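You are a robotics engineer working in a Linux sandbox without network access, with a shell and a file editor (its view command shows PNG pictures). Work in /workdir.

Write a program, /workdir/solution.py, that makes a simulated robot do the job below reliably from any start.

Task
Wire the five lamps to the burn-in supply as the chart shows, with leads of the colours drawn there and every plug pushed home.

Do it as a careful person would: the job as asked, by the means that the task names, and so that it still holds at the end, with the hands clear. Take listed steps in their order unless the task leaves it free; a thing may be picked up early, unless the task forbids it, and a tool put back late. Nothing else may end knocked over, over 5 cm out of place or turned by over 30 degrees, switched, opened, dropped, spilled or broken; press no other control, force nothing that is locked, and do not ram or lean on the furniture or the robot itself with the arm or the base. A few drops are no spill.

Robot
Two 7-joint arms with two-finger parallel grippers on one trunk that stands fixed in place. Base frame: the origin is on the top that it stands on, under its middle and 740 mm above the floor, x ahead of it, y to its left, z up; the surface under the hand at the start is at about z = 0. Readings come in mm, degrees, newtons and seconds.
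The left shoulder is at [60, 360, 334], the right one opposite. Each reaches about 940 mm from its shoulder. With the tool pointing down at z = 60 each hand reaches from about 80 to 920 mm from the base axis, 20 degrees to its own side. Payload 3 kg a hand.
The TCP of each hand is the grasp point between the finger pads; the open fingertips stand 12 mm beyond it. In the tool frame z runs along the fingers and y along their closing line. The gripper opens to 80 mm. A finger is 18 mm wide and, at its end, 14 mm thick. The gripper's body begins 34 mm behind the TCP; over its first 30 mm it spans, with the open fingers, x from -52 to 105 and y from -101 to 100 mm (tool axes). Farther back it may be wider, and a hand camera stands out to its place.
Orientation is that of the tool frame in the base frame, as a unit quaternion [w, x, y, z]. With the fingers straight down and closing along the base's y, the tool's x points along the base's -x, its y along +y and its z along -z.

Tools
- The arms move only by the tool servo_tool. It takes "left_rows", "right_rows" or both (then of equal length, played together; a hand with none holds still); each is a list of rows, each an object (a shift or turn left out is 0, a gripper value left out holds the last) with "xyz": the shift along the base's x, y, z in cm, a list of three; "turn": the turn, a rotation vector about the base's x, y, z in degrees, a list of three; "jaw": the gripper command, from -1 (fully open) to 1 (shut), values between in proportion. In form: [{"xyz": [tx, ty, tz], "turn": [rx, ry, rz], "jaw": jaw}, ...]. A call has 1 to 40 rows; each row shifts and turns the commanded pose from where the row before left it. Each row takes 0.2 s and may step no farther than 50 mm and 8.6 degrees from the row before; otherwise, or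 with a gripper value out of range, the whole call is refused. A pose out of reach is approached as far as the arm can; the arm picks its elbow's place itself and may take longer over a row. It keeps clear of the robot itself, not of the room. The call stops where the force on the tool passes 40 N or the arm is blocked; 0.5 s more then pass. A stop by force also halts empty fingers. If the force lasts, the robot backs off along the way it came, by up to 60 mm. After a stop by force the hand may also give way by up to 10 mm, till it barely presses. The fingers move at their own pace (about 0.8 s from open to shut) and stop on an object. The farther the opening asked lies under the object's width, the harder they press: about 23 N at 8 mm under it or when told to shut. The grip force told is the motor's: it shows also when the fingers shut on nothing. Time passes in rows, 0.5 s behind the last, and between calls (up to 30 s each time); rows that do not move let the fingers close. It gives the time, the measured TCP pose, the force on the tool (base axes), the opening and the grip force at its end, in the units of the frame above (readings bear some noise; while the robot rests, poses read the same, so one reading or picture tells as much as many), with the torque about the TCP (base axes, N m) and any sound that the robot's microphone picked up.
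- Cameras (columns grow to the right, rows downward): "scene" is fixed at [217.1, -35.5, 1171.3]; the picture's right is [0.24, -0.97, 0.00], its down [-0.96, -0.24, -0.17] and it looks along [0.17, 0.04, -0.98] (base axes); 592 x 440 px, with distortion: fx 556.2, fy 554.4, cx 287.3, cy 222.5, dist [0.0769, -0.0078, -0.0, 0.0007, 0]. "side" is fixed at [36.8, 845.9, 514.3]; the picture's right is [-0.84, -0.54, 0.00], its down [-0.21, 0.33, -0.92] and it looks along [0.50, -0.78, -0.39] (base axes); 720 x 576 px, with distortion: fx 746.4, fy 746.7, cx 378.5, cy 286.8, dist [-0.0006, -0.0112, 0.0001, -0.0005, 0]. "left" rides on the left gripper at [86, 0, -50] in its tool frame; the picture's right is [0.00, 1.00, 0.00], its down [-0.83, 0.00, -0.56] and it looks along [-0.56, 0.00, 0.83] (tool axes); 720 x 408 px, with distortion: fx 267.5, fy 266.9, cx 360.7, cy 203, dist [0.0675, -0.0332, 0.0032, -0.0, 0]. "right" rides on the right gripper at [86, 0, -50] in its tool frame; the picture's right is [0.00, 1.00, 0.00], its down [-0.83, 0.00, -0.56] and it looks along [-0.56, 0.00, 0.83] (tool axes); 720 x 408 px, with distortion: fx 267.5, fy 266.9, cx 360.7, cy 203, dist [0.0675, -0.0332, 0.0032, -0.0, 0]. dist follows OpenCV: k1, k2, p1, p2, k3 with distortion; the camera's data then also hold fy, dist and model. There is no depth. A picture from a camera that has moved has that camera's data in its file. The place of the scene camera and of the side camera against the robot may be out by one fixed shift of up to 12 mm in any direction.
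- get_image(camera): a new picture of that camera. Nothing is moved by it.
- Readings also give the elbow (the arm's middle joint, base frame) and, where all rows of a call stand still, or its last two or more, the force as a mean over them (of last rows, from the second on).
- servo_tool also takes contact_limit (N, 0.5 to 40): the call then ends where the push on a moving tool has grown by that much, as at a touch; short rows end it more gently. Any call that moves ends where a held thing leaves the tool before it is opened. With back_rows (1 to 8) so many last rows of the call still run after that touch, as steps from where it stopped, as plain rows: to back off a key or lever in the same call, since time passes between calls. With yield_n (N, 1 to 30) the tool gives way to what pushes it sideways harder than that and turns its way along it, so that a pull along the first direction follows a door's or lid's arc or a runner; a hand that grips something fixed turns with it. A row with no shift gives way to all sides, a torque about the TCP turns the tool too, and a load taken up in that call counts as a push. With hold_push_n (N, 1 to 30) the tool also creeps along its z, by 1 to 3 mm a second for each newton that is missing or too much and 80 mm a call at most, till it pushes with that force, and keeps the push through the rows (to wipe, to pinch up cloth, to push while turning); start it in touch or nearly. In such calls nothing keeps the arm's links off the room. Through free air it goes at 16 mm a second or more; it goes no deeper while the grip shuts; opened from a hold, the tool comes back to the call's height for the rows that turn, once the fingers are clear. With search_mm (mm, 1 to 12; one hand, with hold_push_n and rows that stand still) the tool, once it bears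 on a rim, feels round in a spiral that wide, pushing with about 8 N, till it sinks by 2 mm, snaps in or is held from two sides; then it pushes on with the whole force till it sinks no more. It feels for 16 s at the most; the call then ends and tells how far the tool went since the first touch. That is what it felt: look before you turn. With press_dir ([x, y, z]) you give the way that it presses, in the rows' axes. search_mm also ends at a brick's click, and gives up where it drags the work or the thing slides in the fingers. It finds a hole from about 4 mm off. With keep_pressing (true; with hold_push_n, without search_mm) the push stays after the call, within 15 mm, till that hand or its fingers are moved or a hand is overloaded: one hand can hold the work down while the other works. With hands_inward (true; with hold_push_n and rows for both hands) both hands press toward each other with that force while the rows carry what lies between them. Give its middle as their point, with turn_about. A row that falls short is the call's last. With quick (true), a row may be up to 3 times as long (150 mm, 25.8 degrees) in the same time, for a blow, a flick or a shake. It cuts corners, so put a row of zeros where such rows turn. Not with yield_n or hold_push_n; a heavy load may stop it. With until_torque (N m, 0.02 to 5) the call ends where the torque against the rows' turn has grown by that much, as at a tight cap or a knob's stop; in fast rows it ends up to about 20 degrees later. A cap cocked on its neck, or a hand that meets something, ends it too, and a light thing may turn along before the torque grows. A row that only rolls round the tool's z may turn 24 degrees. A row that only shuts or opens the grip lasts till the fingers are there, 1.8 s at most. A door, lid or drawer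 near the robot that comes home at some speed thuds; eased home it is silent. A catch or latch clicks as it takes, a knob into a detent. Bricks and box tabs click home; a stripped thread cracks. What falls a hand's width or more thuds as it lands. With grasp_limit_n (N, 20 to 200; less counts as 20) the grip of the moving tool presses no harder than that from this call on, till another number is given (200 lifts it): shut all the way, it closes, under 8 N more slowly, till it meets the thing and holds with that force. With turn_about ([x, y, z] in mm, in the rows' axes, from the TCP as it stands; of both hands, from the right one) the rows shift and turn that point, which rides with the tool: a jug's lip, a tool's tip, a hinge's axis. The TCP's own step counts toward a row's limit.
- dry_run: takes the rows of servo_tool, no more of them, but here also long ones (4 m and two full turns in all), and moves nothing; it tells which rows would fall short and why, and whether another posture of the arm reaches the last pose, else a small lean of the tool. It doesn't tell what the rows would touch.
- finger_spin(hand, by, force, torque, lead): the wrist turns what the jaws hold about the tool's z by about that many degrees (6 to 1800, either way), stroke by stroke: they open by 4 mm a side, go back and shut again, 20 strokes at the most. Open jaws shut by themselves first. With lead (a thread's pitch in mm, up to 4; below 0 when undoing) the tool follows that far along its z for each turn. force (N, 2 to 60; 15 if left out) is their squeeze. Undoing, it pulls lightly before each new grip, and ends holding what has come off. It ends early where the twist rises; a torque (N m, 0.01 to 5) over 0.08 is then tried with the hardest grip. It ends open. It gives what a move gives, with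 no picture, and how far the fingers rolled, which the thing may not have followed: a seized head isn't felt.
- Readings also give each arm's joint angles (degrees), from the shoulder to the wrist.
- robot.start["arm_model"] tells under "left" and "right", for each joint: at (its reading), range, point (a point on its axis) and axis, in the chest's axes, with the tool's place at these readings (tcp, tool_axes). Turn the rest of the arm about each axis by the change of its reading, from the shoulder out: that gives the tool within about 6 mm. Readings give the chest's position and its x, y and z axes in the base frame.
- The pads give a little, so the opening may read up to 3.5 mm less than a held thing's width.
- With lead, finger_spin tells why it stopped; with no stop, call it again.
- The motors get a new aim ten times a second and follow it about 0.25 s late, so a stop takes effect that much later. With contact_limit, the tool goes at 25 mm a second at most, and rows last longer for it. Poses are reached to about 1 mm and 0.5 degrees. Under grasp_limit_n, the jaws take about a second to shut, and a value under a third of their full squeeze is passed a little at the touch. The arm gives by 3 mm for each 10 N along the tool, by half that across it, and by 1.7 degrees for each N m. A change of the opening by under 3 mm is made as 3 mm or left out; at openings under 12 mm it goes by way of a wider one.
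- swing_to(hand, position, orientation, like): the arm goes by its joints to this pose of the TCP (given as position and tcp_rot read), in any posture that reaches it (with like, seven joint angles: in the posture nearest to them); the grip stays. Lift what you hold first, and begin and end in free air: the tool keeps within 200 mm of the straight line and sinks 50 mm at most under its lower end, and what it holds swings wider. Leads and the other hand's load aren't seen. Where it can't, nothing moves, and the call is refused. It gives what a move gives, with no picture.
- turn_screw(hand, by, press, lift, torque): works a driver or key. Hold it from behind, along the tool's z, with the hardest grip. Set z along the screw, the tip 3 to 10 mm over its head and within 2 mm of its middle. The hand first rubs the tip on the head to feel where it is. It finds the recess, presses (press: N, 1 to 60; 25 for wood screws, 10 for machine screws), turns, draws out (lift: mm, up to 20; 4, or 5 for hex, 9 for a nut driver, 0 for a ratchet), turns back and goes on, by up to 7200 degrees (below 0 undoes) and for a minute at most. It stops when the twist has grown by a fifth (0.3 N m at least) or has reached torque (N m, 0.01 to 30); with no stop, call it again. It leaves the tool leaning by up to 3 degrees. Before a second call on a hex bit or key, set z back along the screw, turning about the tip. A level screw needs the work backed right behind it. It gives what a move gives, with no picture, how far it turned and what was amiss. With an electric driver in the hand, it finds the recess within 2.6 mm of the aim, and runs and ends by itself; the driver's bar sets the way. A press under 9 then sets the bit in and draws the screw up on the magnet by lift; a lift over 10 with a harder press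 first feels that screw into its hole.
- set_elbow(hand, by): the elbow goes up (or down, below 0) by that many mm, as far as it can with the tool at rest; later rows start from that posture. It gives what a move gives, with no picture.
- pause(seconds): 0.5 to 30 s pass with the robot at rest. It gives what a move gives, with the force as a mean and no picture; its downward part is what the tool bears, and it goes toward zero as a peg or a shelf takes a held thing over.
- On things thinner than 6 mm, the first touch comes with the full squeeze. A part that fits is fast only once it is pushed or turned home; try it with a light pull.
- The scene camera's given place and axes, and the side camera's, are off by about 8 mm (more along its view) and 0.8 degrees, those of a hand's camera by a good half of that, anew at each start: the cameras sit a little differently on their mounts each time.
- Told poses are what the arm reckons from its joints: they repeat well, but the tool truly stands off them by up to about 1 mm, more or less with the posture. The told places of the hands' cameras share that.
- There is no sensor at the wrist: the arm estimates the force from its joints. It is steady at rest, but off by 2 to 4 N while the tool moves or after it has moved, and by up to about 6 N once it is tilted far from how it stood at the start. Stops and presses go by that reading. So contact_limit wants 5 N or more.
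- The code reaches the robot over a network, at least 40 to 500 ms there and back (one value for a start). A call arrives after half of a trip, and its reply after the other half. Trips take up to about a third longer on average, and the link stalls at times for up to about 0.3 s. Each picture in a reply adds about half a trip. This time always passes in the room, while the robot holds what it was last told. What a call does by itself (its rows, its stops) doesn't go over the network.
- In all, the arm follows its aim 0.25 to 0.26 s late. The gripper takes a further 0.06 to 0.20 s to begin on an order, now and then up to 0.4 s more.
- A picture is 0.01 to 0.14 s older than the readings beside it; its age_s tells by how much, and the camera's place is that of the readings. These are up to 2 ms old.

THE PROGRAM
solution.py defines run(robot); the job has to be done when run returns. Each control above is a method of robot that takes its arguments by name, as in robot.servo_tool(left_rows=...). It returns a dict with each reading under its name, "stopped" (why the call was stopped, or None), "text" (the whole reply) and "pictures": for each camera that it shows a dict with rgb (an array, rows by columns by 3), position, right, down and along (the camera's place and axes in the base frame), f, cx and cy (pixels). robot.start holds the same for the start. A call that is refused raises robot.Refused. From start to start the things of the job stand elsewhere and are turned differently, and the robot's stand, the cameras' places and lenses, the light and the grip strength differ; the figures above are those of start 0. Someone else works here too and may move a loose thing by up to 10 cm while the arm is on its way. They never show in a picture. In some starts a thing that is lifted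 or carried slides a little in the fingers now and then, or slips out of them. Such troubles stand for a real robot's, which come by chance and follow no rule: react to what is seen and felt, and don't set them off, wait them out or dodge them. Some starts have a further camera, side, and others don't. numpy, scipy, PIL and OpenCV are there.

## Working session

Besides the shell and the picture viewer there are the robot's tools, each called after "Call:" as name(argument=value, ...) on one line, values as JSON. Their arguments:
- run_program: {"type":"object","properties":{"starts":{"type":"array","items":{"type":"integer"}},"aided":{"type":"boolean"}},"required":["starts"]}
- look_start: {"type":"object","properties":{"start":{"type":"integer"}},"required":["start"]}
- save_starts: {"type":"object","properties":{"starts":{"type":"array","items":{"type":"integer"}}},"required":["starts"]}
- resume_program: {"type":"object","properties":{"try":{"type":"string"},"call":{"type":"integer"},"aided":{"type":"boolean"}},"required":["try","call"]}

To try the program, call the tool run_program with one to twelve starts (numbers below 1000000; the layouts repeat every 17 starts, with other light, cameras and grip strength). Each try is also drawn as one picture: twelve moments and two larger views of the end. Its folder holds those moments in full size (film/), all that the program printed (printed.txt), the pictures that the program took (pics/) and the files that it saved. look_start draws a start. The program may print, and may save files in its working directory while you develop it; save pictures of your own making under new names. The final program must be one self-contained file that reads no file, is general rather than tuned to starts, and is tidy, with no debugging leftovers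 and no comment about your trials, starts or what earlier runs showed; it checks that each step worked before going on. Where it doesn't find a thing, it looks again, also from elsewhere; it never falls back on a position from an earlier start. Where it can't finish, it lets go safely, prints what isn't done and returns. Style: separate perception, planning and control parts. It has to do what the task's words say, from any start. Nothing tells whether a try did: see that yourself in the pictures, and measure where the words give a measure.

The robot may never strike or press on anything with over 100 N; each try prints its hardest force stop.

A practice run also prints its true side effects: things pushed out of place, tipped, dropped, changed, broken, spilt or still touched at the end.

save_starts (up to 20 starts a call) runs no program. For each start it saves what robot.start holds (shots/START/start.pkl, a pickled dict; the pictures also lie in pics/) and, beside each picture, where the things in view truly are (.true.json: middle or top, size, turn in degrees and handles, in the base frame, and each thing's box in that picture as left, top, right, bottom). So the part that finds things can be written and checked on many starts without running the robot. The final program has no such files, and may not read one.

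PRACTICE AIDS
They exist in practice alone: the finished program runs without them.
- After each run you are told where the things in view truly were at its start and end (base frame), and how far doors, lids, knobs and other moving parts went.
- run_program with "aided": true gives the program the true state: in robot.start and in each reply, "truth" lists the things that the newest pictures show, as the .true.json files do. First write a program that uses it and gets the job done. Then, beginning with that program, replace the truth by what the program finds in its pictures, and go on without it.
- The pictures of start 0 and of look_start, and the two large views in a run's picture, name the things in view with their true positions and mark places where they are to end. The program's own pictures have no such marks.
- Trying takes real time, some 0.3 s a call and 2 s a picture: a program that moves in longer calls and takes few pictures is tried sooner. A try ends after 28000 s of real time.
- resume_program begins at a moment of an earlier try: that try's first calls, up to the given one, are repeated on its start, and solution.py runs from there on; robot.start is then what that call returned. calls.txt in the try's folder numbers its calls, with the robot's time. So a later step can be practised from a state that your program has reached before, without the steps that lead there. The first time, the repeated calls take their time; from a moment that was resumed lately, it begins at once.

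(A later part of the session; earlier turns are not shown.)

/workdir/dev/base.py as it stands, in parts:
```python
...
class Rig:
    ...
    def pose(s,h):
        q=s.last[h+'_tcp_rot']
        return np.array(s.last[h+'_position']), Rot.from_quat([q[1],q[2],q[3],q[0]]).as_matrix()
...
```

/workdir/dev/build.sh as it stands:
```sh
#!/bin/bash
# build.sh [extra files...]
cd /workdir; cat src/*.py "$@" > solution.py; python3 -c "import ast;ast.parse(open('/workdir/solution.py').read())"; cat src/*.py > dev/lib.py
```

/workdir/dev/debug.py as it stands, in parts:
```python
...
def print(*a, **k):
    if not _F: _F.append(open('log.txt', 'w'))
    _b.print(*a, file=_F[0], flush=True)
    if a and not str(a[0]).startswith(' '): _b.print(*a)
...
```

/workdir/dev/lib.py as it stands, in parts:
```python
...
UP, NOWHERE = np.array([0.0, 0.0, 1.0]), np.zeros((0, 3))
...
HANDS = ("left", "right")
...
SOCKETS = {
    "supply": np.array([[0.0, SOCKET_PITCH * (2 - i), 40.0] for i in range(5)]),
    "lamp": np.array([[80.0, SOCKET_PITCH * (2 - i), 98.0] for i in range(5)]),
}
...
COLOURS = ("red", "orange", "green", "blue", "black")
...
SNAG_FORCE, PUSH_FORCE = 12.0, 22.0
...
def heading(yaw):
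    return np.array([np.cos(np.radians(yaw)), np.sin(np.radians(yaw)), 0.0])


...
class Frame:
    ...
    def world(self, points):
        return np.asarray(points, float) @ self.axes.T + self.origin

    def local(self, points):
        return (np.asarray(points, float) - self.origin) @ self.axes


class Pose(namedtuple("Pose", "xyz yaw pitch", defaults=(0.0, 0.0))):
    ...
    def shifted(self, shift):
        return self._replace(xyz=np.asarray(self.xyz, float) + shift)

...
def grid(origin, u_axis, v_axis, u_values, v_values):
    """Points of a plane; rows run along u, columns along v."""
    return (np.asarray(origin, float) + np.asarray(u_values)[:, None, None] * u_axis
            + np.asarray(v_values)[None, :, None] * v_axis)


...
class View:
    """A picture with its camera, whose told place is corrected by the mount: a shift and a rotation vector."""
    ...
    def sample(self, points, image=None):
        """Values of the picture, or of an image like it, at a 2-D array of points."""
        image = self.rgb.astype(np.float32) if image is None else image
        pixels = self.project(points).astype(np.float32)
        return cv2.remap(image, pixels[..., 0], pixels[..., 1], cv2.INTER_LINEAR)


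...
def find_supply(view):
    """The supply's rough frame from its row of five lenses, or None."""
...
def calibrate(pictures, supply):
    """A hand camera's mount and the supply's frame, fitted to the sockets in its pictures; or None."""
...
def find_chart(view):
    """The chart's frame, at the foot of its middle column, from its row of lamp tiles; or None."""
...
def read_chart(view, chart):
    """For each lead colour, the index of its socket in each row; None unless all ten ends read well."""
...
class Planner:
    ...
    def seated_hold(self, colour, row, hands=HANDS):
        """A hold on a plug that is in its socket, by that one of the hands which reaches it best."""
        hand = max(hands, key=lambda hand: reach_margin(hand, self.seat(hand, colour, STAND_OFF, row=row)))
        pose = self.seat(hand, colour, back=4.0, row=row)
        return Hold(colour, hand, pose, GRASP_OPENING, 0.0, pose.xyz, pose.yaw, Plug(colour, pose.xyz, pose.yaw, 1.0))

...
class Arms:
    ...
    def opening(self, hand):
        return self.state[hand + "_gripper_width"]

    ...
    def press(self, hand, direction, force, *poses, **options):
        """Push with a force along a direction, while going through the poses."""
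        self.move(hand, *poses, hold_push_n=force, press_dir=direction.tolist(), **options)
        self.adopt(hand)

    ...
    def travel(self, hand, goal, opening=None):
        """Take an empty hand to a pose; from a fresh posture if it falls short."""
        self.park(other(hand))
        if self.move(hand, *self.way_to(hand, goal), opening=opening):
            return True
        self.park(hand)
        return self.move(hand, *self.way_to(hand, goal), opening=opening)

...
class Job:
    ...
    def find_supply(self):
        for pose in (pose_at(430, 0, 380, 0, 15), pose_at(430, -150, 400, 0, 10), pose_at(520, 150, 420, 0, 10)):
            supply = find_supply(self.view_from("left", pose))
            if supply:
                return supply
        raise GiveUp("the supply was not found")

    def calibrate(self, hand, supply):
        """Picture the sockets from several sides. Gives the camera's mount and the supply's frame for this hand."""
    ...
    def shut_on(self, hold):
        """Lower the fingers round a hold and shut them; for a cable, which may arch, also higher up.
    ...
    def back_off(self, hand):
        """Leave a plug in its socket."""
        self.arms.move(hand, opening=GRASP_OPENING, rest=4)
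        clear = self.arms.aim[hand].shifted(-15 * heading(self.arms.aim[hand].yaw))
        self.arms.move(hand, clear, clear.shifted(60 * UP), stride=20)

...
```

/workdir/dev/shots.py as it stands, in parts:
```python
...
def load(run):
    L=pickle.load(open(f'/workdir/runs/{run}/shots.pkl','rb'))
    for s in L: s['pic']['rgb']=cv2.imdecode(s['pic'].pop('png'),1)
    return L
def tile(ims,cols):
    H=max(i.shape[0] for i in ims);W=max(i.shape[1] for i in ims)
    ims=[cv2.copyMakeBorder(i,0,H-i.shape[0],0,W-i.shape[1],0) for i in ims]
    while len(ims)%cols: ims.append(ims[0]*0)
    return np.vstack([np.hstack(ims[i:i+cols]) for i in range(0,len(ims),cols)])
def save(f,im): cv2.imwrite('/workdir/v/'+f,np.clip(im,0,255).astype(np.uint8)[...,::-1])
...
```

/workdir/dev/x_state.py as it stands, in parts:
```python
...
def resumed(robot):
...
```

Call:
run_program(starts=[254,255,256,257,258,259,260,261,262,263,264,265], aided=false)

```text
start 254: the program ran to its end; ended at 1297 s after 387 calls; force stops 0; side effects: none; picture: runs/055_start254/film.png
truly, at the start (base frame, mm): red lead middle [258.0, 314.0, 4.0]; red plug middle [378.0, 321.0, 7.0], turned -95.0 degrees; red plug middle [373.0, 277.0, 7.0], turned -97.0 degrees; blue lead middle [270.0, 358.0, 4.0]; blue plug middle [377.0, 402.0, 7.0], turned -80.0 degrees; blue plug middle [394.0, 364.0, 7.0], turned -84.0 degrees; green lead middle [460.0, -145.0, 6.0]; green plug middle [584.0, -142.0, 7.0], turned -118.0 degrees; green plug middle [563.0, -181.0, 7.0], turned -118.0 degrees; black lead middle [325.0, 491.0, 3.0]; black plug middle [442.0, 516.0, 7.0], turned -89.0 degrees; black plug middle [443.0, 472.0, 7.0], turned -89.0 degrees; orange lead middle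 [372.0, -175.0, 3.0]; orange plug middle [496.0, -186.0, 7.0], turned -120.0 degrees; orange plug middle [474.0, -224.0, 7.0], turned -120.0 degrees; wiring chart middle [658.0, 514.0, 133.0], turned -79.0 degrees
truly, at the end (base frame, mm): red lead middle [334.0, 187.0, 39.0]; red plug middle [446.0, 115.0, 98.0], turned -90.0 degrees; red plug middle [366.0, 180.0, 40.0], turned -90.0 degrees; blue lead middle [321.0, 183.0, 62.0]; blue plug middle [446.0, 180.0, 98.0], turned 90.0 degrees; blue plug middle [366.0, 115.0, 40.0], turned -90.0 degrees; green lead middle [343.0, -43.0, 51.0]; green plug middle [446.0, -80.0, 98.0], turned -90.0 degrees; green plug middle [366.0, 50.0, 40.0], turned -90.0 degrees; black lead middle [323.0, 57.0, 49.0]; black plug middle [366.0, -15.0, 40.0], turned -90.0 degrees; black plug middle [446.0, 50.0, 98.0], turned -90.0 degrees; orange lead middle [326.0, -11.0, 47.0]; orange plug middle [446.0, -15.0, 98.0], turned 90.0 degrees; orange plug middle [366.0, -80.0, 40.0], turned -90.0 degrees

start 255: the program ran to its end; ended at 1086 s after 360 calls; force stops 0; side effects: none; picture: runs/055_start255/film.png
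truly, at the start (base frame, mm): red lead middle [230.0, 157.0, 3.0]; red plug middle [345.0, 193.0, 7.0], turned -83.0 degrees; red plug middle [350.0, 149.0, 7.0], turned -83.0 degrees; blue lead middle [259.0, 241.0, 3.0]; blue plug middle [354.0, 315.0, 7.0], turned -62.0 degrees; blue plug middle [374.0, 276.0, 7.0], turned -62.0 degrees; green lead middle [352.0, -315.0, 3.0]; green plug middle [469.0, -289.0, 7.0], turned -88.0 degrees; green plug middle [470.0, -333.0, 7.0], turned -88.0 degrees; black lead middle [357.0, 345.0, 3.0]; black plug middle [458.0, 375.0, 7.0], turned -61.0 degrees; black plug middle [479.0, 336.0, 7.0], turned -61.0 degrees; orange lead middle [349.0, -501.0, 3.0]; orange plug middle [433.0, -415.0, 7.0], turned -55.0 degrees; orange plug middle [458.0, -451.0, 7.0], turned -55.0 degrees; wiring chart middle [676.0, 331.0, 133.0], turned -82.0 degrees
truly, at the end (base frame, mm): red lead middle [311.0, 21.0, 38.0]; red plug middle [366.0, 80.0, 40.0], turned -90.0 degrees; red plug middle [446.0, 15.0, 98.0], turned 84.0 degrees; blue lead middle [312.0, 80.0, 38.0]; blue plug middle [446.0, 80.0, 98.0], turned 100.0 degrees; blue plug middle [366.0, 15.0, 40.0], turned -90.0 degrees; green lead middle [314.0, -149.0, 37.0]; green plug middle [446.0, -180.0, 98.0], turned 90.0 degrees; green plug middle [366.0, -50.0, 40.0], turned -90.0 degrees; black lead middle [345.0, -38.0, 50.0]; black plug middle [366.0, -115.0, 40.0], turned -90.0 degrees; black plug middle [446.0, -50.0, 98.0], turned -90.0 degrees; orange lead middle [344.0, -195.0, 36.0]; orange plug middle [366.0, -180.0, 40.0], turned -90.0 degrees; orange plug middle [446.0, -115.0, 98.0], turned 89.0 degrees

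start 256: the program ran to its end; ended at 1297 s after 386 calls; force stops 0; side effects: none; picture: runs/055_start256/film.png
truly, at the start (base frame, mm): red lead middle [338.0, 140.0, 3.0]; red plug middle [441.0, 202.0, 7.0], turned -70.0 degrees; red plug middle [457.0, 160.0, 7.0], turned -70.0 degrees; blue lead middle [284.0, 329.0, 3.0]; blue plug middle [402.0, 310.0, 7.0], turned -110.0 degrees; blue plug middle [387.0, 268.0, 7.0], turned -110.0 degrees; green lead middle [449.0, -272.0, 3.0]; green plug middle [572.0, -262.0, 7.0], turned -109.0 degrees; green plug middle [557.0, -304.0, 7.0], turned -109.0 degrees; black lead middle [310.0, 426.0, 3.0]; black plug middle [430.0, 439.0, 7.0], turned -94.0 degrees; black plug middle [427.0, 395.0, 7.0], turned -94.0 degrees; orange lead middle [311.0, -394.0, 3.0]; orange plug middle [431.0, -396.0, 7.0], turned -101.0 degrees; orange plug middle [423.0, -439.0, 7.0], turned -101.0 degrees; wiring chart middle [670.0, 254.0, 133.0], turned -79.0 degrees
truly, at the end (base frame, mm): red lead middle [319.0, 23.0, 40.0]; red plug middle [366.0, 80.0, 40.0], turned -90.0 degrees; red plug middle [446.0, 15.0, 98.0], turned 90.0 degrees; blue lead middle [317.0, 87.0, 35.0]; blue plug middle [446.0, 80.0, 98.0], turned 90.0 degrees; blue plug middle [366.0, 15.0, 40.0], turned -90.0 degrees; green lead middle [310.0, -146.0, 45.0]; green plug middle [446.0, -180.0, 98.0], turned 90.0 degrees; green plug middle [366.0, -50.0, 40.0], turned -90.0 degrees; black lead middle [318.0, -40.0, 39.0]; black plug middle [366.0, -115.0, 40.0], turned -90.0 degrees; black plug middle [446.0, -50.0, 98.0], turned 89.0 degrees; orange lead middle [337.0, -191.0, 37.0]; orange plug middle [366.0,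 -180.0, 40.0], turned -90.0 degrees; orange plug middle [446.0, -115.0, 98.0], turned 89.0 degrees

start 257: the program ran to its end; ended at 1405 s after 413 calls; force stops 0; side effects: none; picture: runs/055_start257/film.png
truly, at the start (base frame, mm): red lead middle [364.0, 205.0, 4.0]; red plug middle [478.0, 152.0, 7.0], turned -126.0 degrees; red plug middle [441.0, 120.0, 7.0], turned -120.0 degrees; blue lead middle [335.0, 246.0, 3.0]; blue plug middle [456.0, 246.0, 7.0], turned -103.0 degrees; blue plug middle [446.0, 203.0, 7.0], turned -102.0 degrees; green lead middle [287.0, -396.0, 3.0]; green plug middle [390.0, -333.0, 7.0], turned -69.0 degrees; green plug middle [405.0, -375.0, 7.0], turned -69.0 degrees; black lead middle [361.0, 330.0, 3.0]; black plug middle [470.0, 379.0, 7.0], turned -76.0 degrees; black plug middle [482.0, 337.0, 7.0], turned -76.0 degrees; orange lead middle [458.0, -387.0, 5.0]; orange plug middle [567.0, -431.0, 7.0], turned -123.0 degrees; orange plug middle [542.0, -467.0, 7.0], turned -124.0 degrees; wiring chart middle [650.0, 360.0, 133.0], turned -85.0 degrees
truly, at the end (base frame, mm): red lead middle [330.0, 21.0, 43.0]; red plug middle [446.0, -35.0, 98.0], turned -90.0 degrees; red plug middle [366.0, 30.0, 40.0], turned 90.0 degrees; blue lead middle [321.0, 40.0, 54.0]; blue plug middle [366.0, -35.0, 40.0], turned -90.0 degrees; blue plug middle [446.0, 30.0, 98.0], turned -90.0 degrees; green lead middle [350.0, -122.0, 48.0]; green plug middle [446.0, -230.0, 98.0], turned 101.0 degrees; green plug middle [366.0, -100.0, 40.0], turned -90.0 degrees; black lead middle [320.0, -89.0, 33.0]; black plug middle [366.0, -165.0, 40.0], turned -90.0 degrees; black plug middle [446.0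, -100.0, 98.0], turned 90.0 degrees; orange lead middle [334.0, -239.0, 38.0]; orange plug middle [366.0, -230.0, 40.0], turned -90.0 degrees; orange plug middle [446.0, -165.0, 98.0], turned -14.0 degrees

start 258: the program ran to its end; ended at 1307 s after 386 calls; force stops 0; side effects: none; picture: runs/055_start258/film.png
truly, at the start (base frame, mm): red lead middle [343.0, 215.0, 3.0]; red plug middle [463.0, 218.0, 7.0], turned -100.0 degrees; red plug middle [456.0, 174.0, 7.0], turned -100.0 degrees; blue lead middle [276.0, 349.0, 4.0]; blue plug middle [390.0, 314.0, 7.0], turned -115.0 degrees; blue plug middle [370.0, 275.0, 7.0], turned -118.0 degrees; green lead middle [296.0, -266.0, 3.0]; green plug middle [415.0, -283.0, 7.0], turned -108.0 degrees; green plug middle [401.0, -324.0, 7.0], turned -108.0 degrees; black lead middle [266.0, 380.0, 6.0]; black plug middle [373.0, 432.0, 7.0], turned -75.0 degrees; black plug middle [389.0, 380.0, 7.0], turned -84.0 degrees; orange lead middle [401.0, -374.0, 3.0]; orange plug middle [521.0, -364.0, 7.0], turned -96.0 degrees; orange plug middle [516.0, -408.0, 7.0], turned -96.0 degrees; wiring chart middle [659.0, 352.0, 133.0], turned -79.0 degrees
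truly, at the end (base frame, mm): red lead middle [324.0, 1.0, 58.0]; red plug middle [366.0, 80.0, 40.0], turned -90.0 degrees; red plug middle [446.0, 15.0, 98.0], turned 90.0 degrees; blue lead middle [315.0, 83.0, 78.0]; blue plug middle [446.0, 80.0, 98.0], turned -90.0 degrees; blue plug middle [366.0, 15.0, 40.0], turned -90.0 degrees; green lead middle [307.0, -139.0, 47.0]; green plug middle [446.0, -180.0, 98.0], turned -90.0 degrees; green plug middle [366.0, -50.0, 40.0], turned 90.0 degrees; black lead middle [325.0, -35.0, 42.0]; black plug middle [366.0, -115.0, 40.0], turned -90.0 degrees; black plug middle [446.0, -50.0, 98.0], turned -88.0 degrees; orange lead middle [337.0, -192.0, 39.0]; orange plug middle [366.0, -180.0, 40.0], turned -90.0 degrees; orange plug middle [446.0, -115.0, 98.0], turned 90.0 degrees

start 259: the program ran to its end; ended at 1390 s after 414 calls; force stops 0; side effects: none; picture: runs/055_start259/film.png
truly, at the start (base frame, mm): red lead middle [217.0, 60.0, 3.0]; red plug middle [327.0, 107.0, 7.0], turned -77.0 degrees; red plug middle [337.0, 64.0, 7.0], turned -77.0 degrees; blue lead middle [410.0, 280.0, 3.0]; blue plug middle [524.0, 318.0, 7.0], turned -82.0 degrees; blue plug middle [530.0, 274.0, 7.0], turned -82.0 degrees; green lead middle [373.0, -334.0, 4.0]; green plug middle [472.0, -268.0, 7.0], turned -60.0 degrees; green plug middle [489.0, -303.0, 7.0], turned -68.0 degrees; black lead middle [398.0, 497.0, 3.0]; black plug middle [510.0, 452.0, 7.0], turned -123.0 degrees; black plug middle [486.0, 415.0, 7.0], turned -123.0 degrees; orange lead middle [318.0, -392.0, 4.0]; orange plug middle [440.0, -396.0, 7.0], turned -99.0 degrees; orange plug middle [427.0, -443.0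, 7.0], turned -105.0 degrees; wiring chart middle [701.0, 306.0, 133.0], turned -86.0 degrees
truly, at the end (base frame, mm): red lead middle [318.0, 19.0, 39.0]; red plug middle [446.0, 15.0, 98.0], turned -90.0 degrees; red plug middle [366.0, 80.0, 40.0], turned 90.0 degrees; blue lead middle [316.0, 83.0, 39.0]; blue plug middle [446.0, 80.0, 98.0], turned 91.0 degrees; blue plug middle [366.0, 15.0, 40.0], turned -90.0 degrees; green lead middle [349.0, -71.0, 56.0]; green plug middle [446.0, -180.0, 98.0], turned 90.0 degrees; green plug middle [366.0, -50.0, 40.0], turned -90.0 degrees; black lead middle [316.0, -37.0, 51.0]; black plug middle [366.0, -115.0, 40.0], turned -90.0 degrees; black plug middle [446.0, -50.0, 98.0], turned 88.0 degrees; orange lead middle [329.0, -104.0, 43.0]; orange plug middle [446.0, -115.0, 98.0], turned 90.0 degrees; orange plug middle [366.0, -180.0, 40.0], turned -90.0 degrees

start 260: the program ran to its end; ended at 1352 s after 392 calls; force stops 0; side effects: none; picture: runs/055_start260/film.png
truly, at the start (base frame, mm): red lead middle [237.0, 157.0, 3.0]; red plug middle [337.0, 224.0, 7.0], turned -67.0 degrees; red plug middle [354.0, 184.0, 7.0], turned -67.0 degrees; blue lead middle [280.0, 301.0, 3.0]; blue plug middle [399.0, 314.0, 7.0], turned -95.0 degrees; blue plug middle [396.0, 270.0, 7.0], turned -95.0 degrees; green lead middle [324.0, -279.0, 3.0]; green plug middle [447.0, -266.0, 7.0], turned -106.0 degrees; green plug middle [435.0, -308.0, 7.0], turned -107.0 degrees; black lead middle [293.0, 432.0, 3.0]; black plug middle [413.0, 443.0, 7.0], turned -95.0 degrees; black plug middle [409.0, 400.0, 7.0], turned -95.0 degrees; orange lead middle [306.0, -379.0, 3.0];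 orange plug middle [426.0, -387.0, 7.0], turned -104.0 degrees; orange plug middle [415.0, -430.0, 7.0], turned -104.0 degrees; wiring chart middle [597.0, 272.0, 133.0], turned -82.0 degrees
truly, at the end (base frame, mm): red lead middle [265.0, 20.0, 37.0]; red plug middle [316.0, 80.0, 40.0], turned -90.0 degrees; red plug middle [396.0, 15.0, 98.0], turned 89.0 degrees; blue lead middle [271.0, 84.0, 38.0]; blue plug middle [396.0, 80.0, 98.0], turned 90.0 degrees; blue plug middle [316.0, 15.0, 40.0], turned -90.0 degrees; green lead middle [281.0, -82.0, 52.0]; green plug middle [396.0, -180.0, 98.0], turned -90.0 degrees; green plug middle [316.0, -50.0, 40.0], turned 41.0 degrees; black lead middle [275.0, -35.0, 44.0]; black plug middle [316.0, -115.0, 40.0], turned -91.0 degrees; black plug middle [396.0, -50.0, 98.0], turned 88.0 degrees; orange lead middle [290.0, -194.0, 39.0]; orange plug middle [316.0, -180.0, 40.0], turned -90.0 degrees; orange plug middle [396.0, -115.0, 98.0], turned 90.0 degrees

start 261: the program ran to its end; ended at 1148 s after 359 calls; force stops 0; side effects: none; picture: runs/055_start261/film.png
truly, at the start (base frame, mm): red lead middle [341.0, 216.0, 3.0]; red plug middle [464.0, 216.0, 7.0], turned -108.0 degrees; red plug middle [450.0, 174.0, 7.0], turned -108.0 degrees; blue lead middle [251.0, 250.0, 3.0]; blue plug middle [371.0, 256.0, 7.0], turned -98.0 degrees; blue plug middle [365.0, 212.0, 7.0], turned -98.0 degrees; green lead middle [307.0, -332.0, 3.0]; green plug middle [416.0, -281.0, 7.0], turned -76.0 degrees; green plug middle [426.0, -324.0, 7.0], turned -76.0 degrees; black lead middle [293.0, 391.0, 3.0]; black plug middle [404.0, 439.0, 7.0], turned -77.0 degrees; black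 plug middle [413.0, 396.0, 7.0], turned -77.0 degrees; orange lead middle [347.0, -446.0, 3.0]; orange plug middle [452.0, -386.0, 7.0], turned -70.0 degrees; orange plug middle [466.0, -427.0, 7.0], turned -70.0 degrees; wiring chart middle [670.0, 373.0, 133.0], turned -95.0 degrees
truly, at the end (base frame, mm): red lead middle [322.0, 21.0, 39.0]; red plug middle [366.0, 80.0, 40.0], turned -90.0 degrees; red plug middle [446.0, 15.0, 98.0], turned 89.0 degrees; blue lead middle [318.0, 90.0, 36.0]; blue plug middle [366.0, 15.0, 40.0], turned -90.0 degrees; blue plug middle [446.0, 80.0, 98.0], turned 90.0 degrees; green lead middle [319.0, -141.0, 47.0]; green plug middle [445.0, -180.0, 97.0], turned 123.0 degrees; green plug middle [366.0, -50.0, 40.0], turned -90.0 degrees; black lead middle [320.0, -41.0, 33.0]; black plug middle [366.0, -115.0, 40.0], turned -90.0 degrees; black plug middle [446.0, -50.0, 98.0], turned 90.0 degrees; orange lead middle [337.0, -192.0, 39.0]; orange plug middle [366.0, -180.0, 40.0], turned -90.0 degrees; orange plug middle [446.0, -115.0, 98.0], turned 90.0 degrees

start 262: the program ran to its end; ended at 1357 s after 386 calls; force stops 0; side effects: none; picture: runs/055_start262/film.png
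truly, at the start (base frame, mm): red lead middle [410.0, 177.0, 3.0]; red plug middle [514.0, 222.0, 7.0], turned -64.0 degrees; red plug middle [533.0, 182.0, 7.0], turned -64.0 degrees; blue lead middle [268.0, 258.0, 3.0]; blue plug middle [382.0, 296.0, 7.0], turned -82.0 degrees; blue plug middle [388.0, 252.0, 7.0], turned -82.0 degrees; green lead middle [349.0, -257.0, 3.0]; green plug middle [469.0, -269.0, 7.0], turned -106.0 degrees; green plug middle [457.0, -311.0, 7.0], turned -106.0 degrees; black lead middle [285.0, 351.0, 3.0]; black plug middle [402.0, 380.0, 7.0], turned -87.0 degrees; black plug middle [404.0, 336.0, 7.0], turned -87.0 degrees; orange lead middle [427.0, -369.0, 3.0]; orange plug middle [537.0, -320.0, 7.0], turned -76.0 degrees; orange plug middle [547.0, -362.0, 7.0], turned -76.0 degrees; wiring chart middle [713.0, 342.0, 133.0], turned -90.0 degrees
truly, at the end (base frame, mm): red lead middle [305.0, 23.0, 38.0]; red plug middle [366.0, 80.0, 40.0], turned -90.0 degrees; red plug middle [446.0, 15.0, 98.0], turned -90.0 degrees; blue lead middle [330.0, 79.0, 42.0]; blue plug middle [446.0, 80.0, 98.0], turned 90.0 degrees; blue plug middle [366.0, 15.0, 40.0], turned -90.0 degrees; green lead middle [366.0, -79.0, 77.0]; green plug middle [366.0, -50.0, 40.0], turned -90.0 degrees; green plug middle [446.0, -180.0, 98.0], turned -90.0 degrees; black lead middle [318.0, -37.0, 61.0]; black plug middle [366.0, -115.0, 40.0], turned -90.0 degrees; black plug middle [446.0, -50.0, 98.0], turned 90.0 degrees; orange lead middle [320.0, -104.0, 61.0]; orange plug middle [446.0, -115.0, 98.0], turned 90.0 degrees; orange plug middle [366.0, -180.0, 40.0], turned -90.0 degrees

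start 263: the program ran to its end; ended at 1275 s after 386 calls; force stops 0; side effects: none; picture: runs/055_start263/film.png
truly, at the start (base frame, mm): red lead middle [228.0, 95.0, 3.0]; red plug middle [306.0, 187.0, 7.0], turned -51.0 degrees; red plug middle [334.0, 152.0, 7.0], turned -51.0 degrees; blue lead middle [297.0, 226.0, 3.0]; blue plug middle [395.0, 296.0, 7.0], turned -65.0 degrees; blue plug middle [413.0, 256.0, 7.0], turned -65.0 degrees; green lead middle [459.0, -267.0, 3.0]; green plug middle [583.0, -268.0, 7.0], turned -122.0 degrees; green plug middle [559.0, -306.0, 7.0], turned -122.0 degrees; black lead middle [263.0, 437.0, 3.0]; black plug middle [380.0, 406.0, 7.0], turned -116.0 degrees; black plug middle [361.0, 366.0, 7.0], turned -116.0 degrees; orange lead middle [323.0, -461.0, 3.0]; orange plug middle [430.0, -407.0, 7.0], turned -74.0 degrees; orange plug middle [443.0, -449.0, 7.0], turned -74.0 degrees; wiring chart middle [690.0, 354.0, 133.0], turned -97.0 degrees
truly, at the end (base frame, mm): red lead middle [321.0, 16.0, 36.0]; red plug middle [446.0, 15.0, 98.0], turned -88.0 degrees; red plug middle [366.0, 80.0, 40.0], turned 90.0 degrees; blue lead middle [316.0, 82.0, 39.0]; blue plug middle [446.0, 80.0, 98.0], turned 90.0 degrees; blue plug middle [366.0, 15.0, 40.0], turned -90.0 degrees; green lead middle [320.0, -131.0, 41.0]; green plug middle [446.0, -180.0, 98.0], turned 103.0 degrees; green plug middle [366.0, -50.0, 40.0], turned -90.0 degrees; black lead middle [316.0, -38.0, 42.0]; black plug middle [366.0, -115.0, 40.0], turned -90.0 degrees; black plug middle [446.0, -50.0, 98.0], turned 90.0 degrees; orange lead middle [337.0, -192.0, 39.0]; orange plug middle [366.0, -180.0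, 40.0], turned -90.0 degrees; orange plug middle [446.0, -115.0, 98.0], turned 90.0 degrees

start 264: the program ran to its end; ended at 1581 s after 483 calls; force stops 0; side effects: none; picture: runs/055_start264/film.png
truly, at the start (base frame, mm): red lead middle [311.0, 131.0, 3.0]; red plug middle [429.0, 106.0, 7.0], turned -112.0 degrees; red plug middle [412.0, 66.0, 7.0], turned -112.0 degrees; blue lead middle [253.0, 204.0, 3.0]; blue plug middle [369.0, 231.0, 7.0], turned -87.0 degrees; blue plug middle [372.0, 188.0, 7.0], turned -90.0 degrees; green lead middle [429.0, -466.0, 3.0]; green plug middle [525.0, -466.0, 7.0], turned -68.0 degrees; green plug middle [542.0, -506.0, 7.0], turned -68.0 degrees; black lead middle [252.0, 275.0, 3.0]; black plug middle [366.0, 314.0, 7.0], turned -82.0 degrees; black plug middle [372.0, 270.0, 7.0], turned -82.0 degrees; orange lead middle [329.0, -526.0, 3.0]; orange plug middle [444.0, -489.0, 7.0], turned -83.0 degrees; orange plug middle [449.0, -533.0, 7.0], turned -83.0 degrees; wiring chart middle [636.0, 228.0, 133.0], turned -81.0 degrees
truly, at the end (base frame, mm): red lead middle [289.0, -5.0, 40.0]; red plug middle [316.0, -20.0, 40.0], turned 90.0 degrees; red plug middle [396.0, -85.0, 98.0], turned 90.0 degrees; blue lead middle [261.0, -19.0, 37.0]; blue plug middle [396.0, -20.0, 97.0], turned 176.0 degrees; blue plug middle [316.0, -85.0, 40.0], turned -90.0 degrees; green lead middle [258.0, -212.0, 41.0]; green plug middle [316.0, -150.0, 40.0], turned -90.0 degrees; green plug middle [396.0, -280.0, 98.0], turned -89.0 degrees; black lead middle [273.0, -141.0, 32.0]; black plug middle [316.0, -215.0, 40.0], turned -90.0 degrees; black plug middle [396.0, -150.0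, 98.0], turned 90.0 degrees; orange lead middle [274.0, -222.0, 43.0]; orange plug middle [396.0, -215.0, 98.0], turned 90.0 degrees; orange plug middle [316.0, -280.0, 40.0], turned 81.0 degrees

start 265: the program ran to its end; ended at 1375 s after 434 calls; force stops 0; side effects: none; picture: runs/055_start265/film.png
truly, at the start (base frame, mm): red lead middle [407.0, 240.0, 3.0]; red plug middle [520.0, 290.0, 7.0], turned -87.0 degrees; red plug middle [522.0, 246.0, 7.0], turned -87.0 degrees; blue lead middle [280.0, 275.0, 4.0]; blue plug middle [387.0, 329.0, 7.0], turned -70.0 degrees; blue plug middle [400.0, 288.0, 7.0], turned -74.0 degrees; green lead middle [463.0, -309.0, 3.0]; green plug middle [582.0, -328.0, 7.0], turned -110.0 degrees; green plug middle [567.0, -370.0, 7.0], turned -110.0 degrees; black lead middle [340.0, 352.0, 3.0]; black plug middle [433.0, 428.0, 7.0], turned -61.0 degrees; black plug middle [455.0, 390.0, 7.0], turned -61.0 degrees; orange lead middle [374.0, -275.0, 4.0]; orange plug middle [491.0, -314.0, 7.0], turned -128.0 degrees; orange plug middle [464.0, -348.0, 7.0], turned -128.0 degrees; wiring chart middle [692.0, 317.0, 133.0], turned -96.0 degrees
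truly, at the end (base frame, mm): red lead middle [339.0, 85.0, 41.0]; red plug middle [446.0, 15.0, 98.0], turned 90.0 degrees; red plug middle [366.0, 80.0, 40.0], turned -90.0 degrees; blue lead middle [321.0, 84.0, 30.0]; blue plug middle [366.0, 15.0, 40.0], turned -90.0 degrees; blue plug middle [446.0, 80.0, 98.0], turned 90.0 degrees; green lead middle [314.0, -155.0, 54.0]; green plug middle [446.0, -180.0, 98.0], turned 88.0 degrees; green plug middle [366.0, -50.0, 40.0], turned -90.0 degrees; black lead middle [312.0, -51.0, 38.0]; black plug middle [446.0, -50.0, 98.0], turned 119.0 degrees; black plug middle [366.0, -115.0, 40.0], turned -90.0 degrees; orange lead middle [351.0, -201.0, 40.0]; orange plug middle [366.0, -180.0, 40.0], turned 90.0 degrees; orange plug middle [446.0, -115.0, 98.0], turned -90.0 degrees
```

View /workdir/runs/055_start261/film.png

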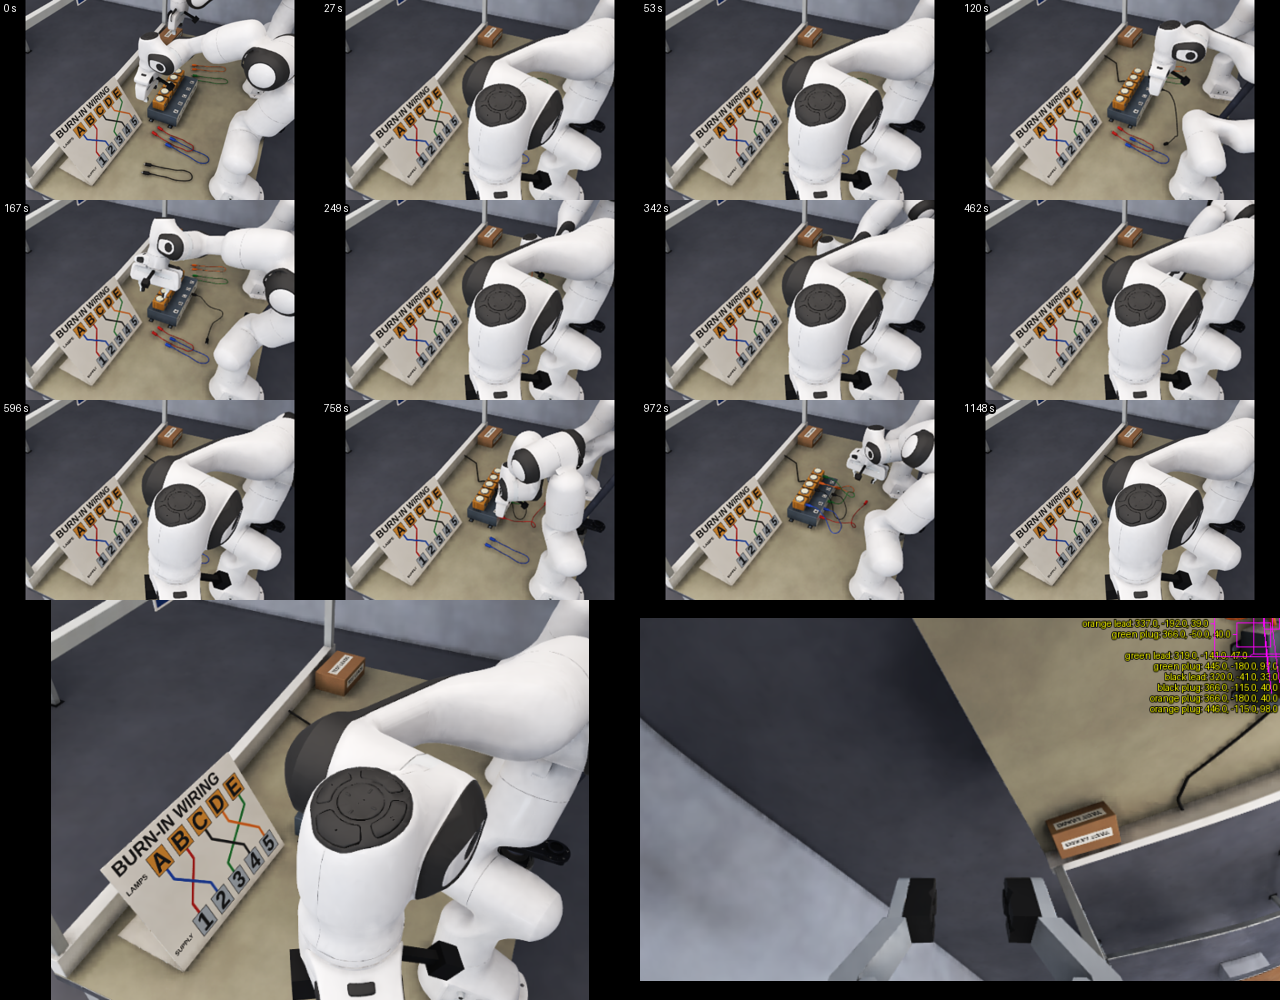

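```bash
cd /workdir; ls runs/055_start261 runs/055_start261/film; ls runs/055_start261/pics | tail -16; tail -48 runs/055_start261/calls.txt | tr '\n' ';'; cat runs/055_*/printed.txt
```

```text
runs/055_start261:
calls.txt
film
film.png
pics
printed.txt
solution.py

runs/055_start261/film:
00_0s.png
01_27s.png
02_53s.png
03_120s.png
04_167s.png
05_249s.png
06_342s.png
07_462s.png
08_596s.png
09_758s.png
10_972s.png
11_1148s.png
324_left.json
324_left.png
345_right.json
345_right.png
347_right.json
347_right.png
349_right.json
349_right.png
351_right.json
351_right.png
353_right.json
353_right.png
355_right.json
355_right.png
357_right.json
357_right.png
312 1044.9 s servo_tool;313 1045.0 s get_image;314 1046.4 s servo_tool;315 1046.6 s get_image;316 1050.6 s servo_tool;317 1052.1 s servo_tool;318 1053.3 s servo_tool;319 1056.8 s servo_tool;320 1059.1 s servo_tool;321 1060.9 s servo_tool;322 1063.0 s servo_tool;323 1064.6 s servo_tool;324 1067.5 s servo_tool;325 1069.1 s servo_tool;326 1070.4 s servo_tool;327 1073.8 s servo_tool;328 1076.3 s servo_tool;329 1078.2 s servo_tool;330 1080.4 s servo_tool;331 1082.3 s servo_tool;332 1085.5 s servo_tool;333 1087.0 s servo_tool;334 1088.3 s servo_tool;335 1091.8 s servo_tool;336 1094.1 s servo_tool;337 1095.9 s servo_tool;338 1098.0 s servo_tool;339 1099.6 s servo_tool;340 1101.5 s servo_tool;341 1104.9 s swing_to;342 1111.5 s servo_tool;343 1113.0 s servo_tool;344 1114.3 s servo_tool;345 1117.7 s servo_tool;346 1120.1 s servo_tool;347 1122.0 s servo_tool;348 1124.2 s servo_tool;349 1125.9 s servo_tool;350 1128.7 s servo_tool;351 1130.1 s servo_tool;352 1131.5 s servo_tool;353 1134.9 s servo_tool;354 1137.2 s servo_tool;355 1139.0 s servo_tool;356 1141.1 s servo_tool;357 1142.7 s servo_tool;358 1144.6 s servo_tool;359 1147.5 s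 swing_to;
```

```bash
cd /workdir; cp solution.py dev/final_rev14.py; cd dev; cat > t75.py <<'E'
from lib import *; from shots import *; import json,glob,sys
def pics(run):
    out=[]
    for f in sorted(glob.glob(f'/workdir/runs/{run}/pics/*.json')):
        d=json.load(open(f)); d['rgb']=cv2.imread(f[:-4]+'png')[...,::-1].copy(); d['cam']=f.split('_')[-1][:-5]; d['name']=f.split('/')[-1]; out.append(d)
    return out
if __name__=='__main__':
    P=pics(sys.argv[1]); print([p['name'] for p in P[:14]], P[0].keys())
E
python3 t75.py 055_start261; head -32 ../runs/055_start261/calls.txt | tr '\n' ';'
```

```text
['000_left.json', '000_right.json', '000_scene.json', '000_side.json', '004_left.json', '006_left.json', '010_left.json', '012_left.json', '015_left.json', '017_left.json', '024_right.json', '026_right.json', '029_right.json', '031_right.json'] dict_keys(['position', 'right', 'down', 'along', 'f', 'cx', 'cy', 'fy', 'dist', 'model', 'age_s', 'rgb', 'cam', 'name'])
1 3.1 s swing_to;2 5.2 s servo_tool;3 5.3 s get_image;4 9.6 s servo_tool;5 9.7 s get_image;6 12.4 s servo_tool;7 14.1 s servo_tool;8 14.3 s get_image;9 16.2 s servo_tool;10 16.3 s get_image;11 18.2 s servo_tool;12 18.4 s get_image;13 19.9 s servo_tool;14 20.0 s get_image;15 22.5 s servo_tool;16 27.0 s swing_to;17 34.6 s servo_tool;18 36.2 s servo_tool;19 36.4 s get_image;20 38.3 s servo_tool;21 38.4 s get_image;22 40.3 s servo_tool;23 40.5 s get_image;24 42.0 s servo_tool;25 42.1 s get_image;26 45.9 s servo_tool;27 46.0 s get_image;28 49.8 s servo_tool;29 50.0 s get_image;30 53.3 s swing_to;31 58.1 s servo_tool;32 58.2 s get_image;
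```

```bash
cd /workdir/dev; cat > t76.py <<'E'
from t75 import *
def state(run):
    P=[p for p in pics(run) if not p['name'].startswith('000')]
    v=View(P[0]); ch=find_chart(v); w=read_chart(v,ch); sup=find_supply(View(P[1])); m={};s={}
    m['left'],s['left']=calibrate(P[2:6],sup); m['right'],s['right']=calibrate(P[6:10],sup)
    return P,ch,w,m,s
def lamps(S,mount,sup):
    ims=[]
    for i in range(5):
        so=SOCKETS['lamp'][i]
        v=min((View(p,mount) for p in S),key=lambda v:abs(sup.local(v.position)[1]-so[1]))
        G=sup.world(so+grid([0,0,0],heading(0),heading(90),np.arange(12,-38,-.25),np.arange(15,-15,-.25)))
        im=np.clip(v.sample(G),0,255).astype(np.uint8); im[48,::3]=255; im[48+112,::3]=255; ims.append(im)
    return np.hstack(ims)
if __name__=='__main__':
    rows=[]
    for run in sys.argv[1:]:
        P,ch,w,m,s=state(run); h=P[-1]['cam']; im=lamps(P[-7:],m[h],s[h]); cv2.putText(im,run[-3:],(2,195),0,.5,(255,255,0),1); rows.append(im)
    save('a.png',tile(rows,2))
E
python3 t76.py $(ls ../runs | grep ^055)
```

```text
(no output)
```

View /workdir/v/a.png

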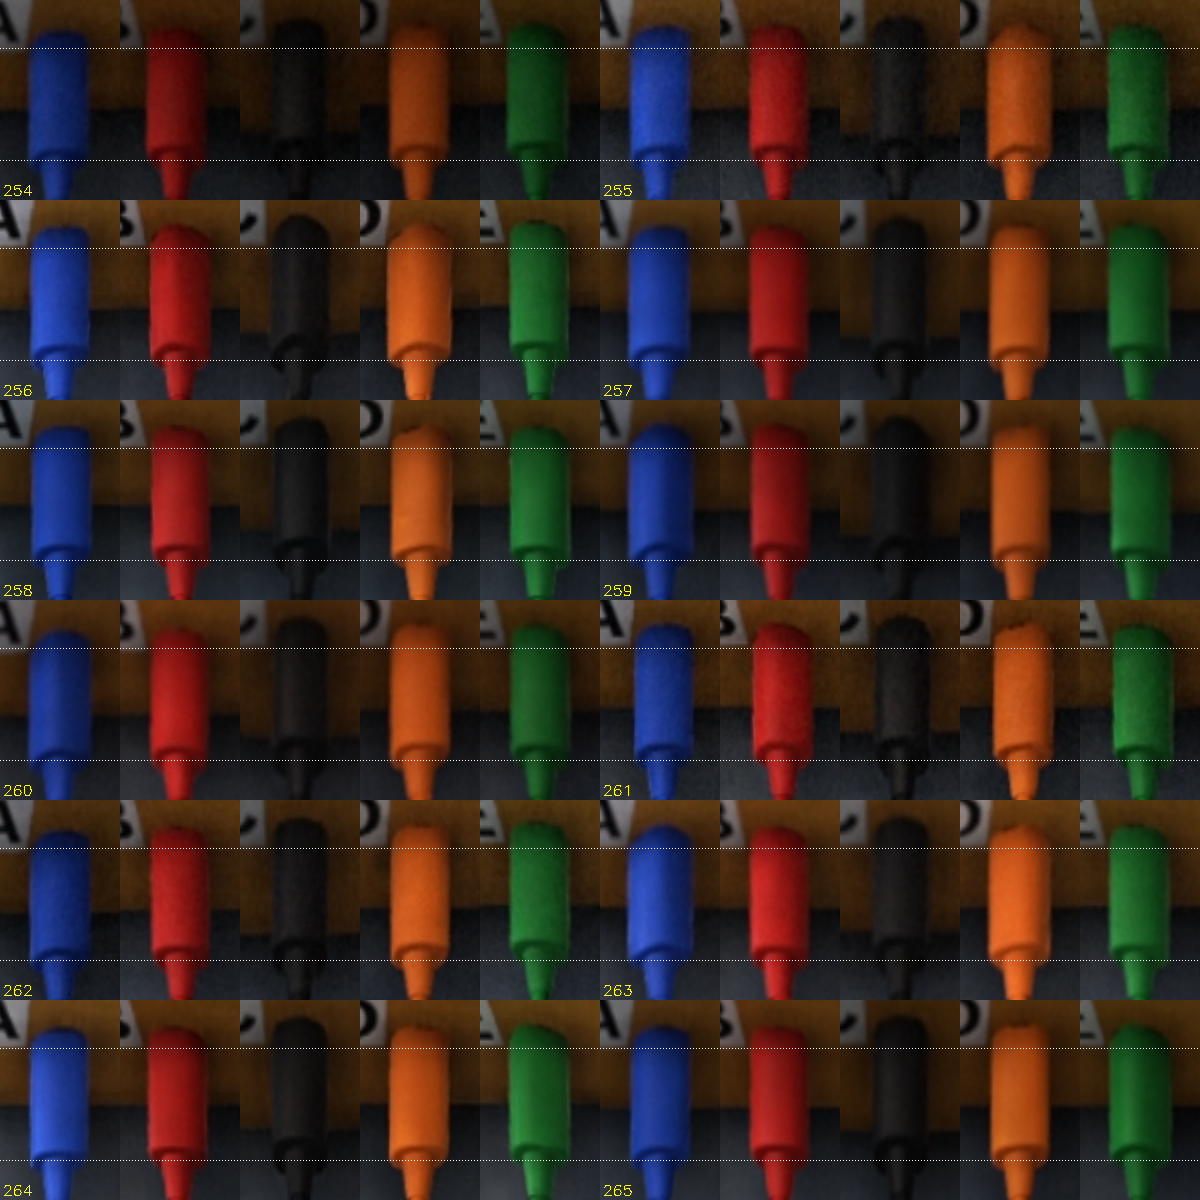

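```bash
cd /workdir/dev; cat > mkres2.py <<'E'
# mkres2.py RUN : state of a plain run with all ten in
from t76 import *
P,ch,w,m,s=state(sys.argv[1]); f=lambda F:(float(F.origin[0]),float(F.origin[1]),float(F.yaw))
out={0:({h:m[h].tolist() for h in HANDS},{h:f(s[h]) for h in HANDS},f(ch),w,{(c,r):'right' for c in COLOURS for r in SOCKETS})}
t=open('x_state.py').read().split('\n'); t=[f'_STATES = {out!r}' if l.startswith('_STATES') else l for l in t]; open('x_state.py','w').write('\n'.join(t))
E
python3 mkres2.py 055_start261; cat > x_sag.py <<'E'


def run(robot):
    job = resumed(robot); arms = job.arms
    def truth(tag, hand, c):
        r = robot.get_image(camera=hand)
        T = [t for t in r["truth"] if t.get("name", "").startswith(c + " plug")] if isinstance(r["truth"], list) else r["truth"]
        print(tag, c, [t for t in T if t["middle"][2] > 80] if isinstance(T, list) else str(T)[:900])
    for c in ("green", "orange", "red"):
        for k in range(3):
            hold = job.plan.seated_hold(c, "lamp"); hand = hold.hand
            arms.travel(hand, hold.pose.shifted(65 * UP), opening=hold.opening)
            if k == 0: truth("before", hand, c)
            job.shut_on(hold)
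            truth("shut w=%.1f" % arms.opening(hand), hand, c)
            arms.press(hand, heading(hold.yaw), PUSH_FORCE, rest=6)
            truth("press F=%s" % arms.state[hand + "_contact_force"], hand, c)
            job.back_off(hand)
            truth("after", hand, c)
E
cd ..; dev/build.sh dev/x_state.py dev/x_sag.py dev/debug.py; cat shots/0/pics/*scene.true.json | head -c 900
```

```text
{"time_s": 0.0, "things": [{"name": "red lead", "centre": [230.0, 157.0, 3.0], "corners": [[329.0, 147.0, 7.0], [323.0, 190.0, 7.0], [146.0, 161.0, 2.0], [149.0, 132.0, 2.0]], "top_z": 7.0, "box": [179, 244, 215, 338]}, {"name": "red plug", "centre": [345.0, 193.0, 7.0], "size": [14.0, 14.0, 48.0], "yaw": -83.0, "tilt": 90, "foot_top_z": [0.0, 14.0], "box": [190, 222, 199, 245]}, {"name": "red plug", "centre": [350.0, 149.0, 7.0], "size": [14.0, 14.0, 48.0], "yaw": -83.0, "tilt": 90, "foot_top_z": [0.0, 14.0], "box": [211, 225, 220, 248]}, {"name": "blue lead", "centre": [259.0, 241.0, 3.0], "corners": [[355.0, 266.0, 7.0], [335.0, 305.0, 7.0], [182.0, 215.0, 2.0], [196.0, 188.0, 2.0]], "top_z": 7.0, "box": [140, 221, 180, 310]}, {"name": "blue plug", "centre": [354.0, 315.0, 7.0], "size": [14.0, 14.0, 48.0], "yaw": -62.0, "tilt": 90, "foot_top_z": [0.0, 14.0], "box": [134, 205, 143, 227
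```

```bash
cd /workdir; python3 - <<'E'
s=open('dev/x_sag.py').read()
a=s.index('        T = ['); b=s.index('    for c in')
s=s[:a]+'''        T = r["truth"]; T = T["things"] if isinstance(T, dict) else T
        print(tag, c, [(t["centre"], t.get("yaw"), t.get("tilt"), t.get("foot_top_z")) for t in T if t["name"] == c + " plug" and t["centre"][2] > 80])
'''+s[b:]
open('dev/x_sag.py','w').write(s)
E
dev/build.sh dev/x_state.py dev/x_sag.py dev/debug.py
```

```text
(no output)
```

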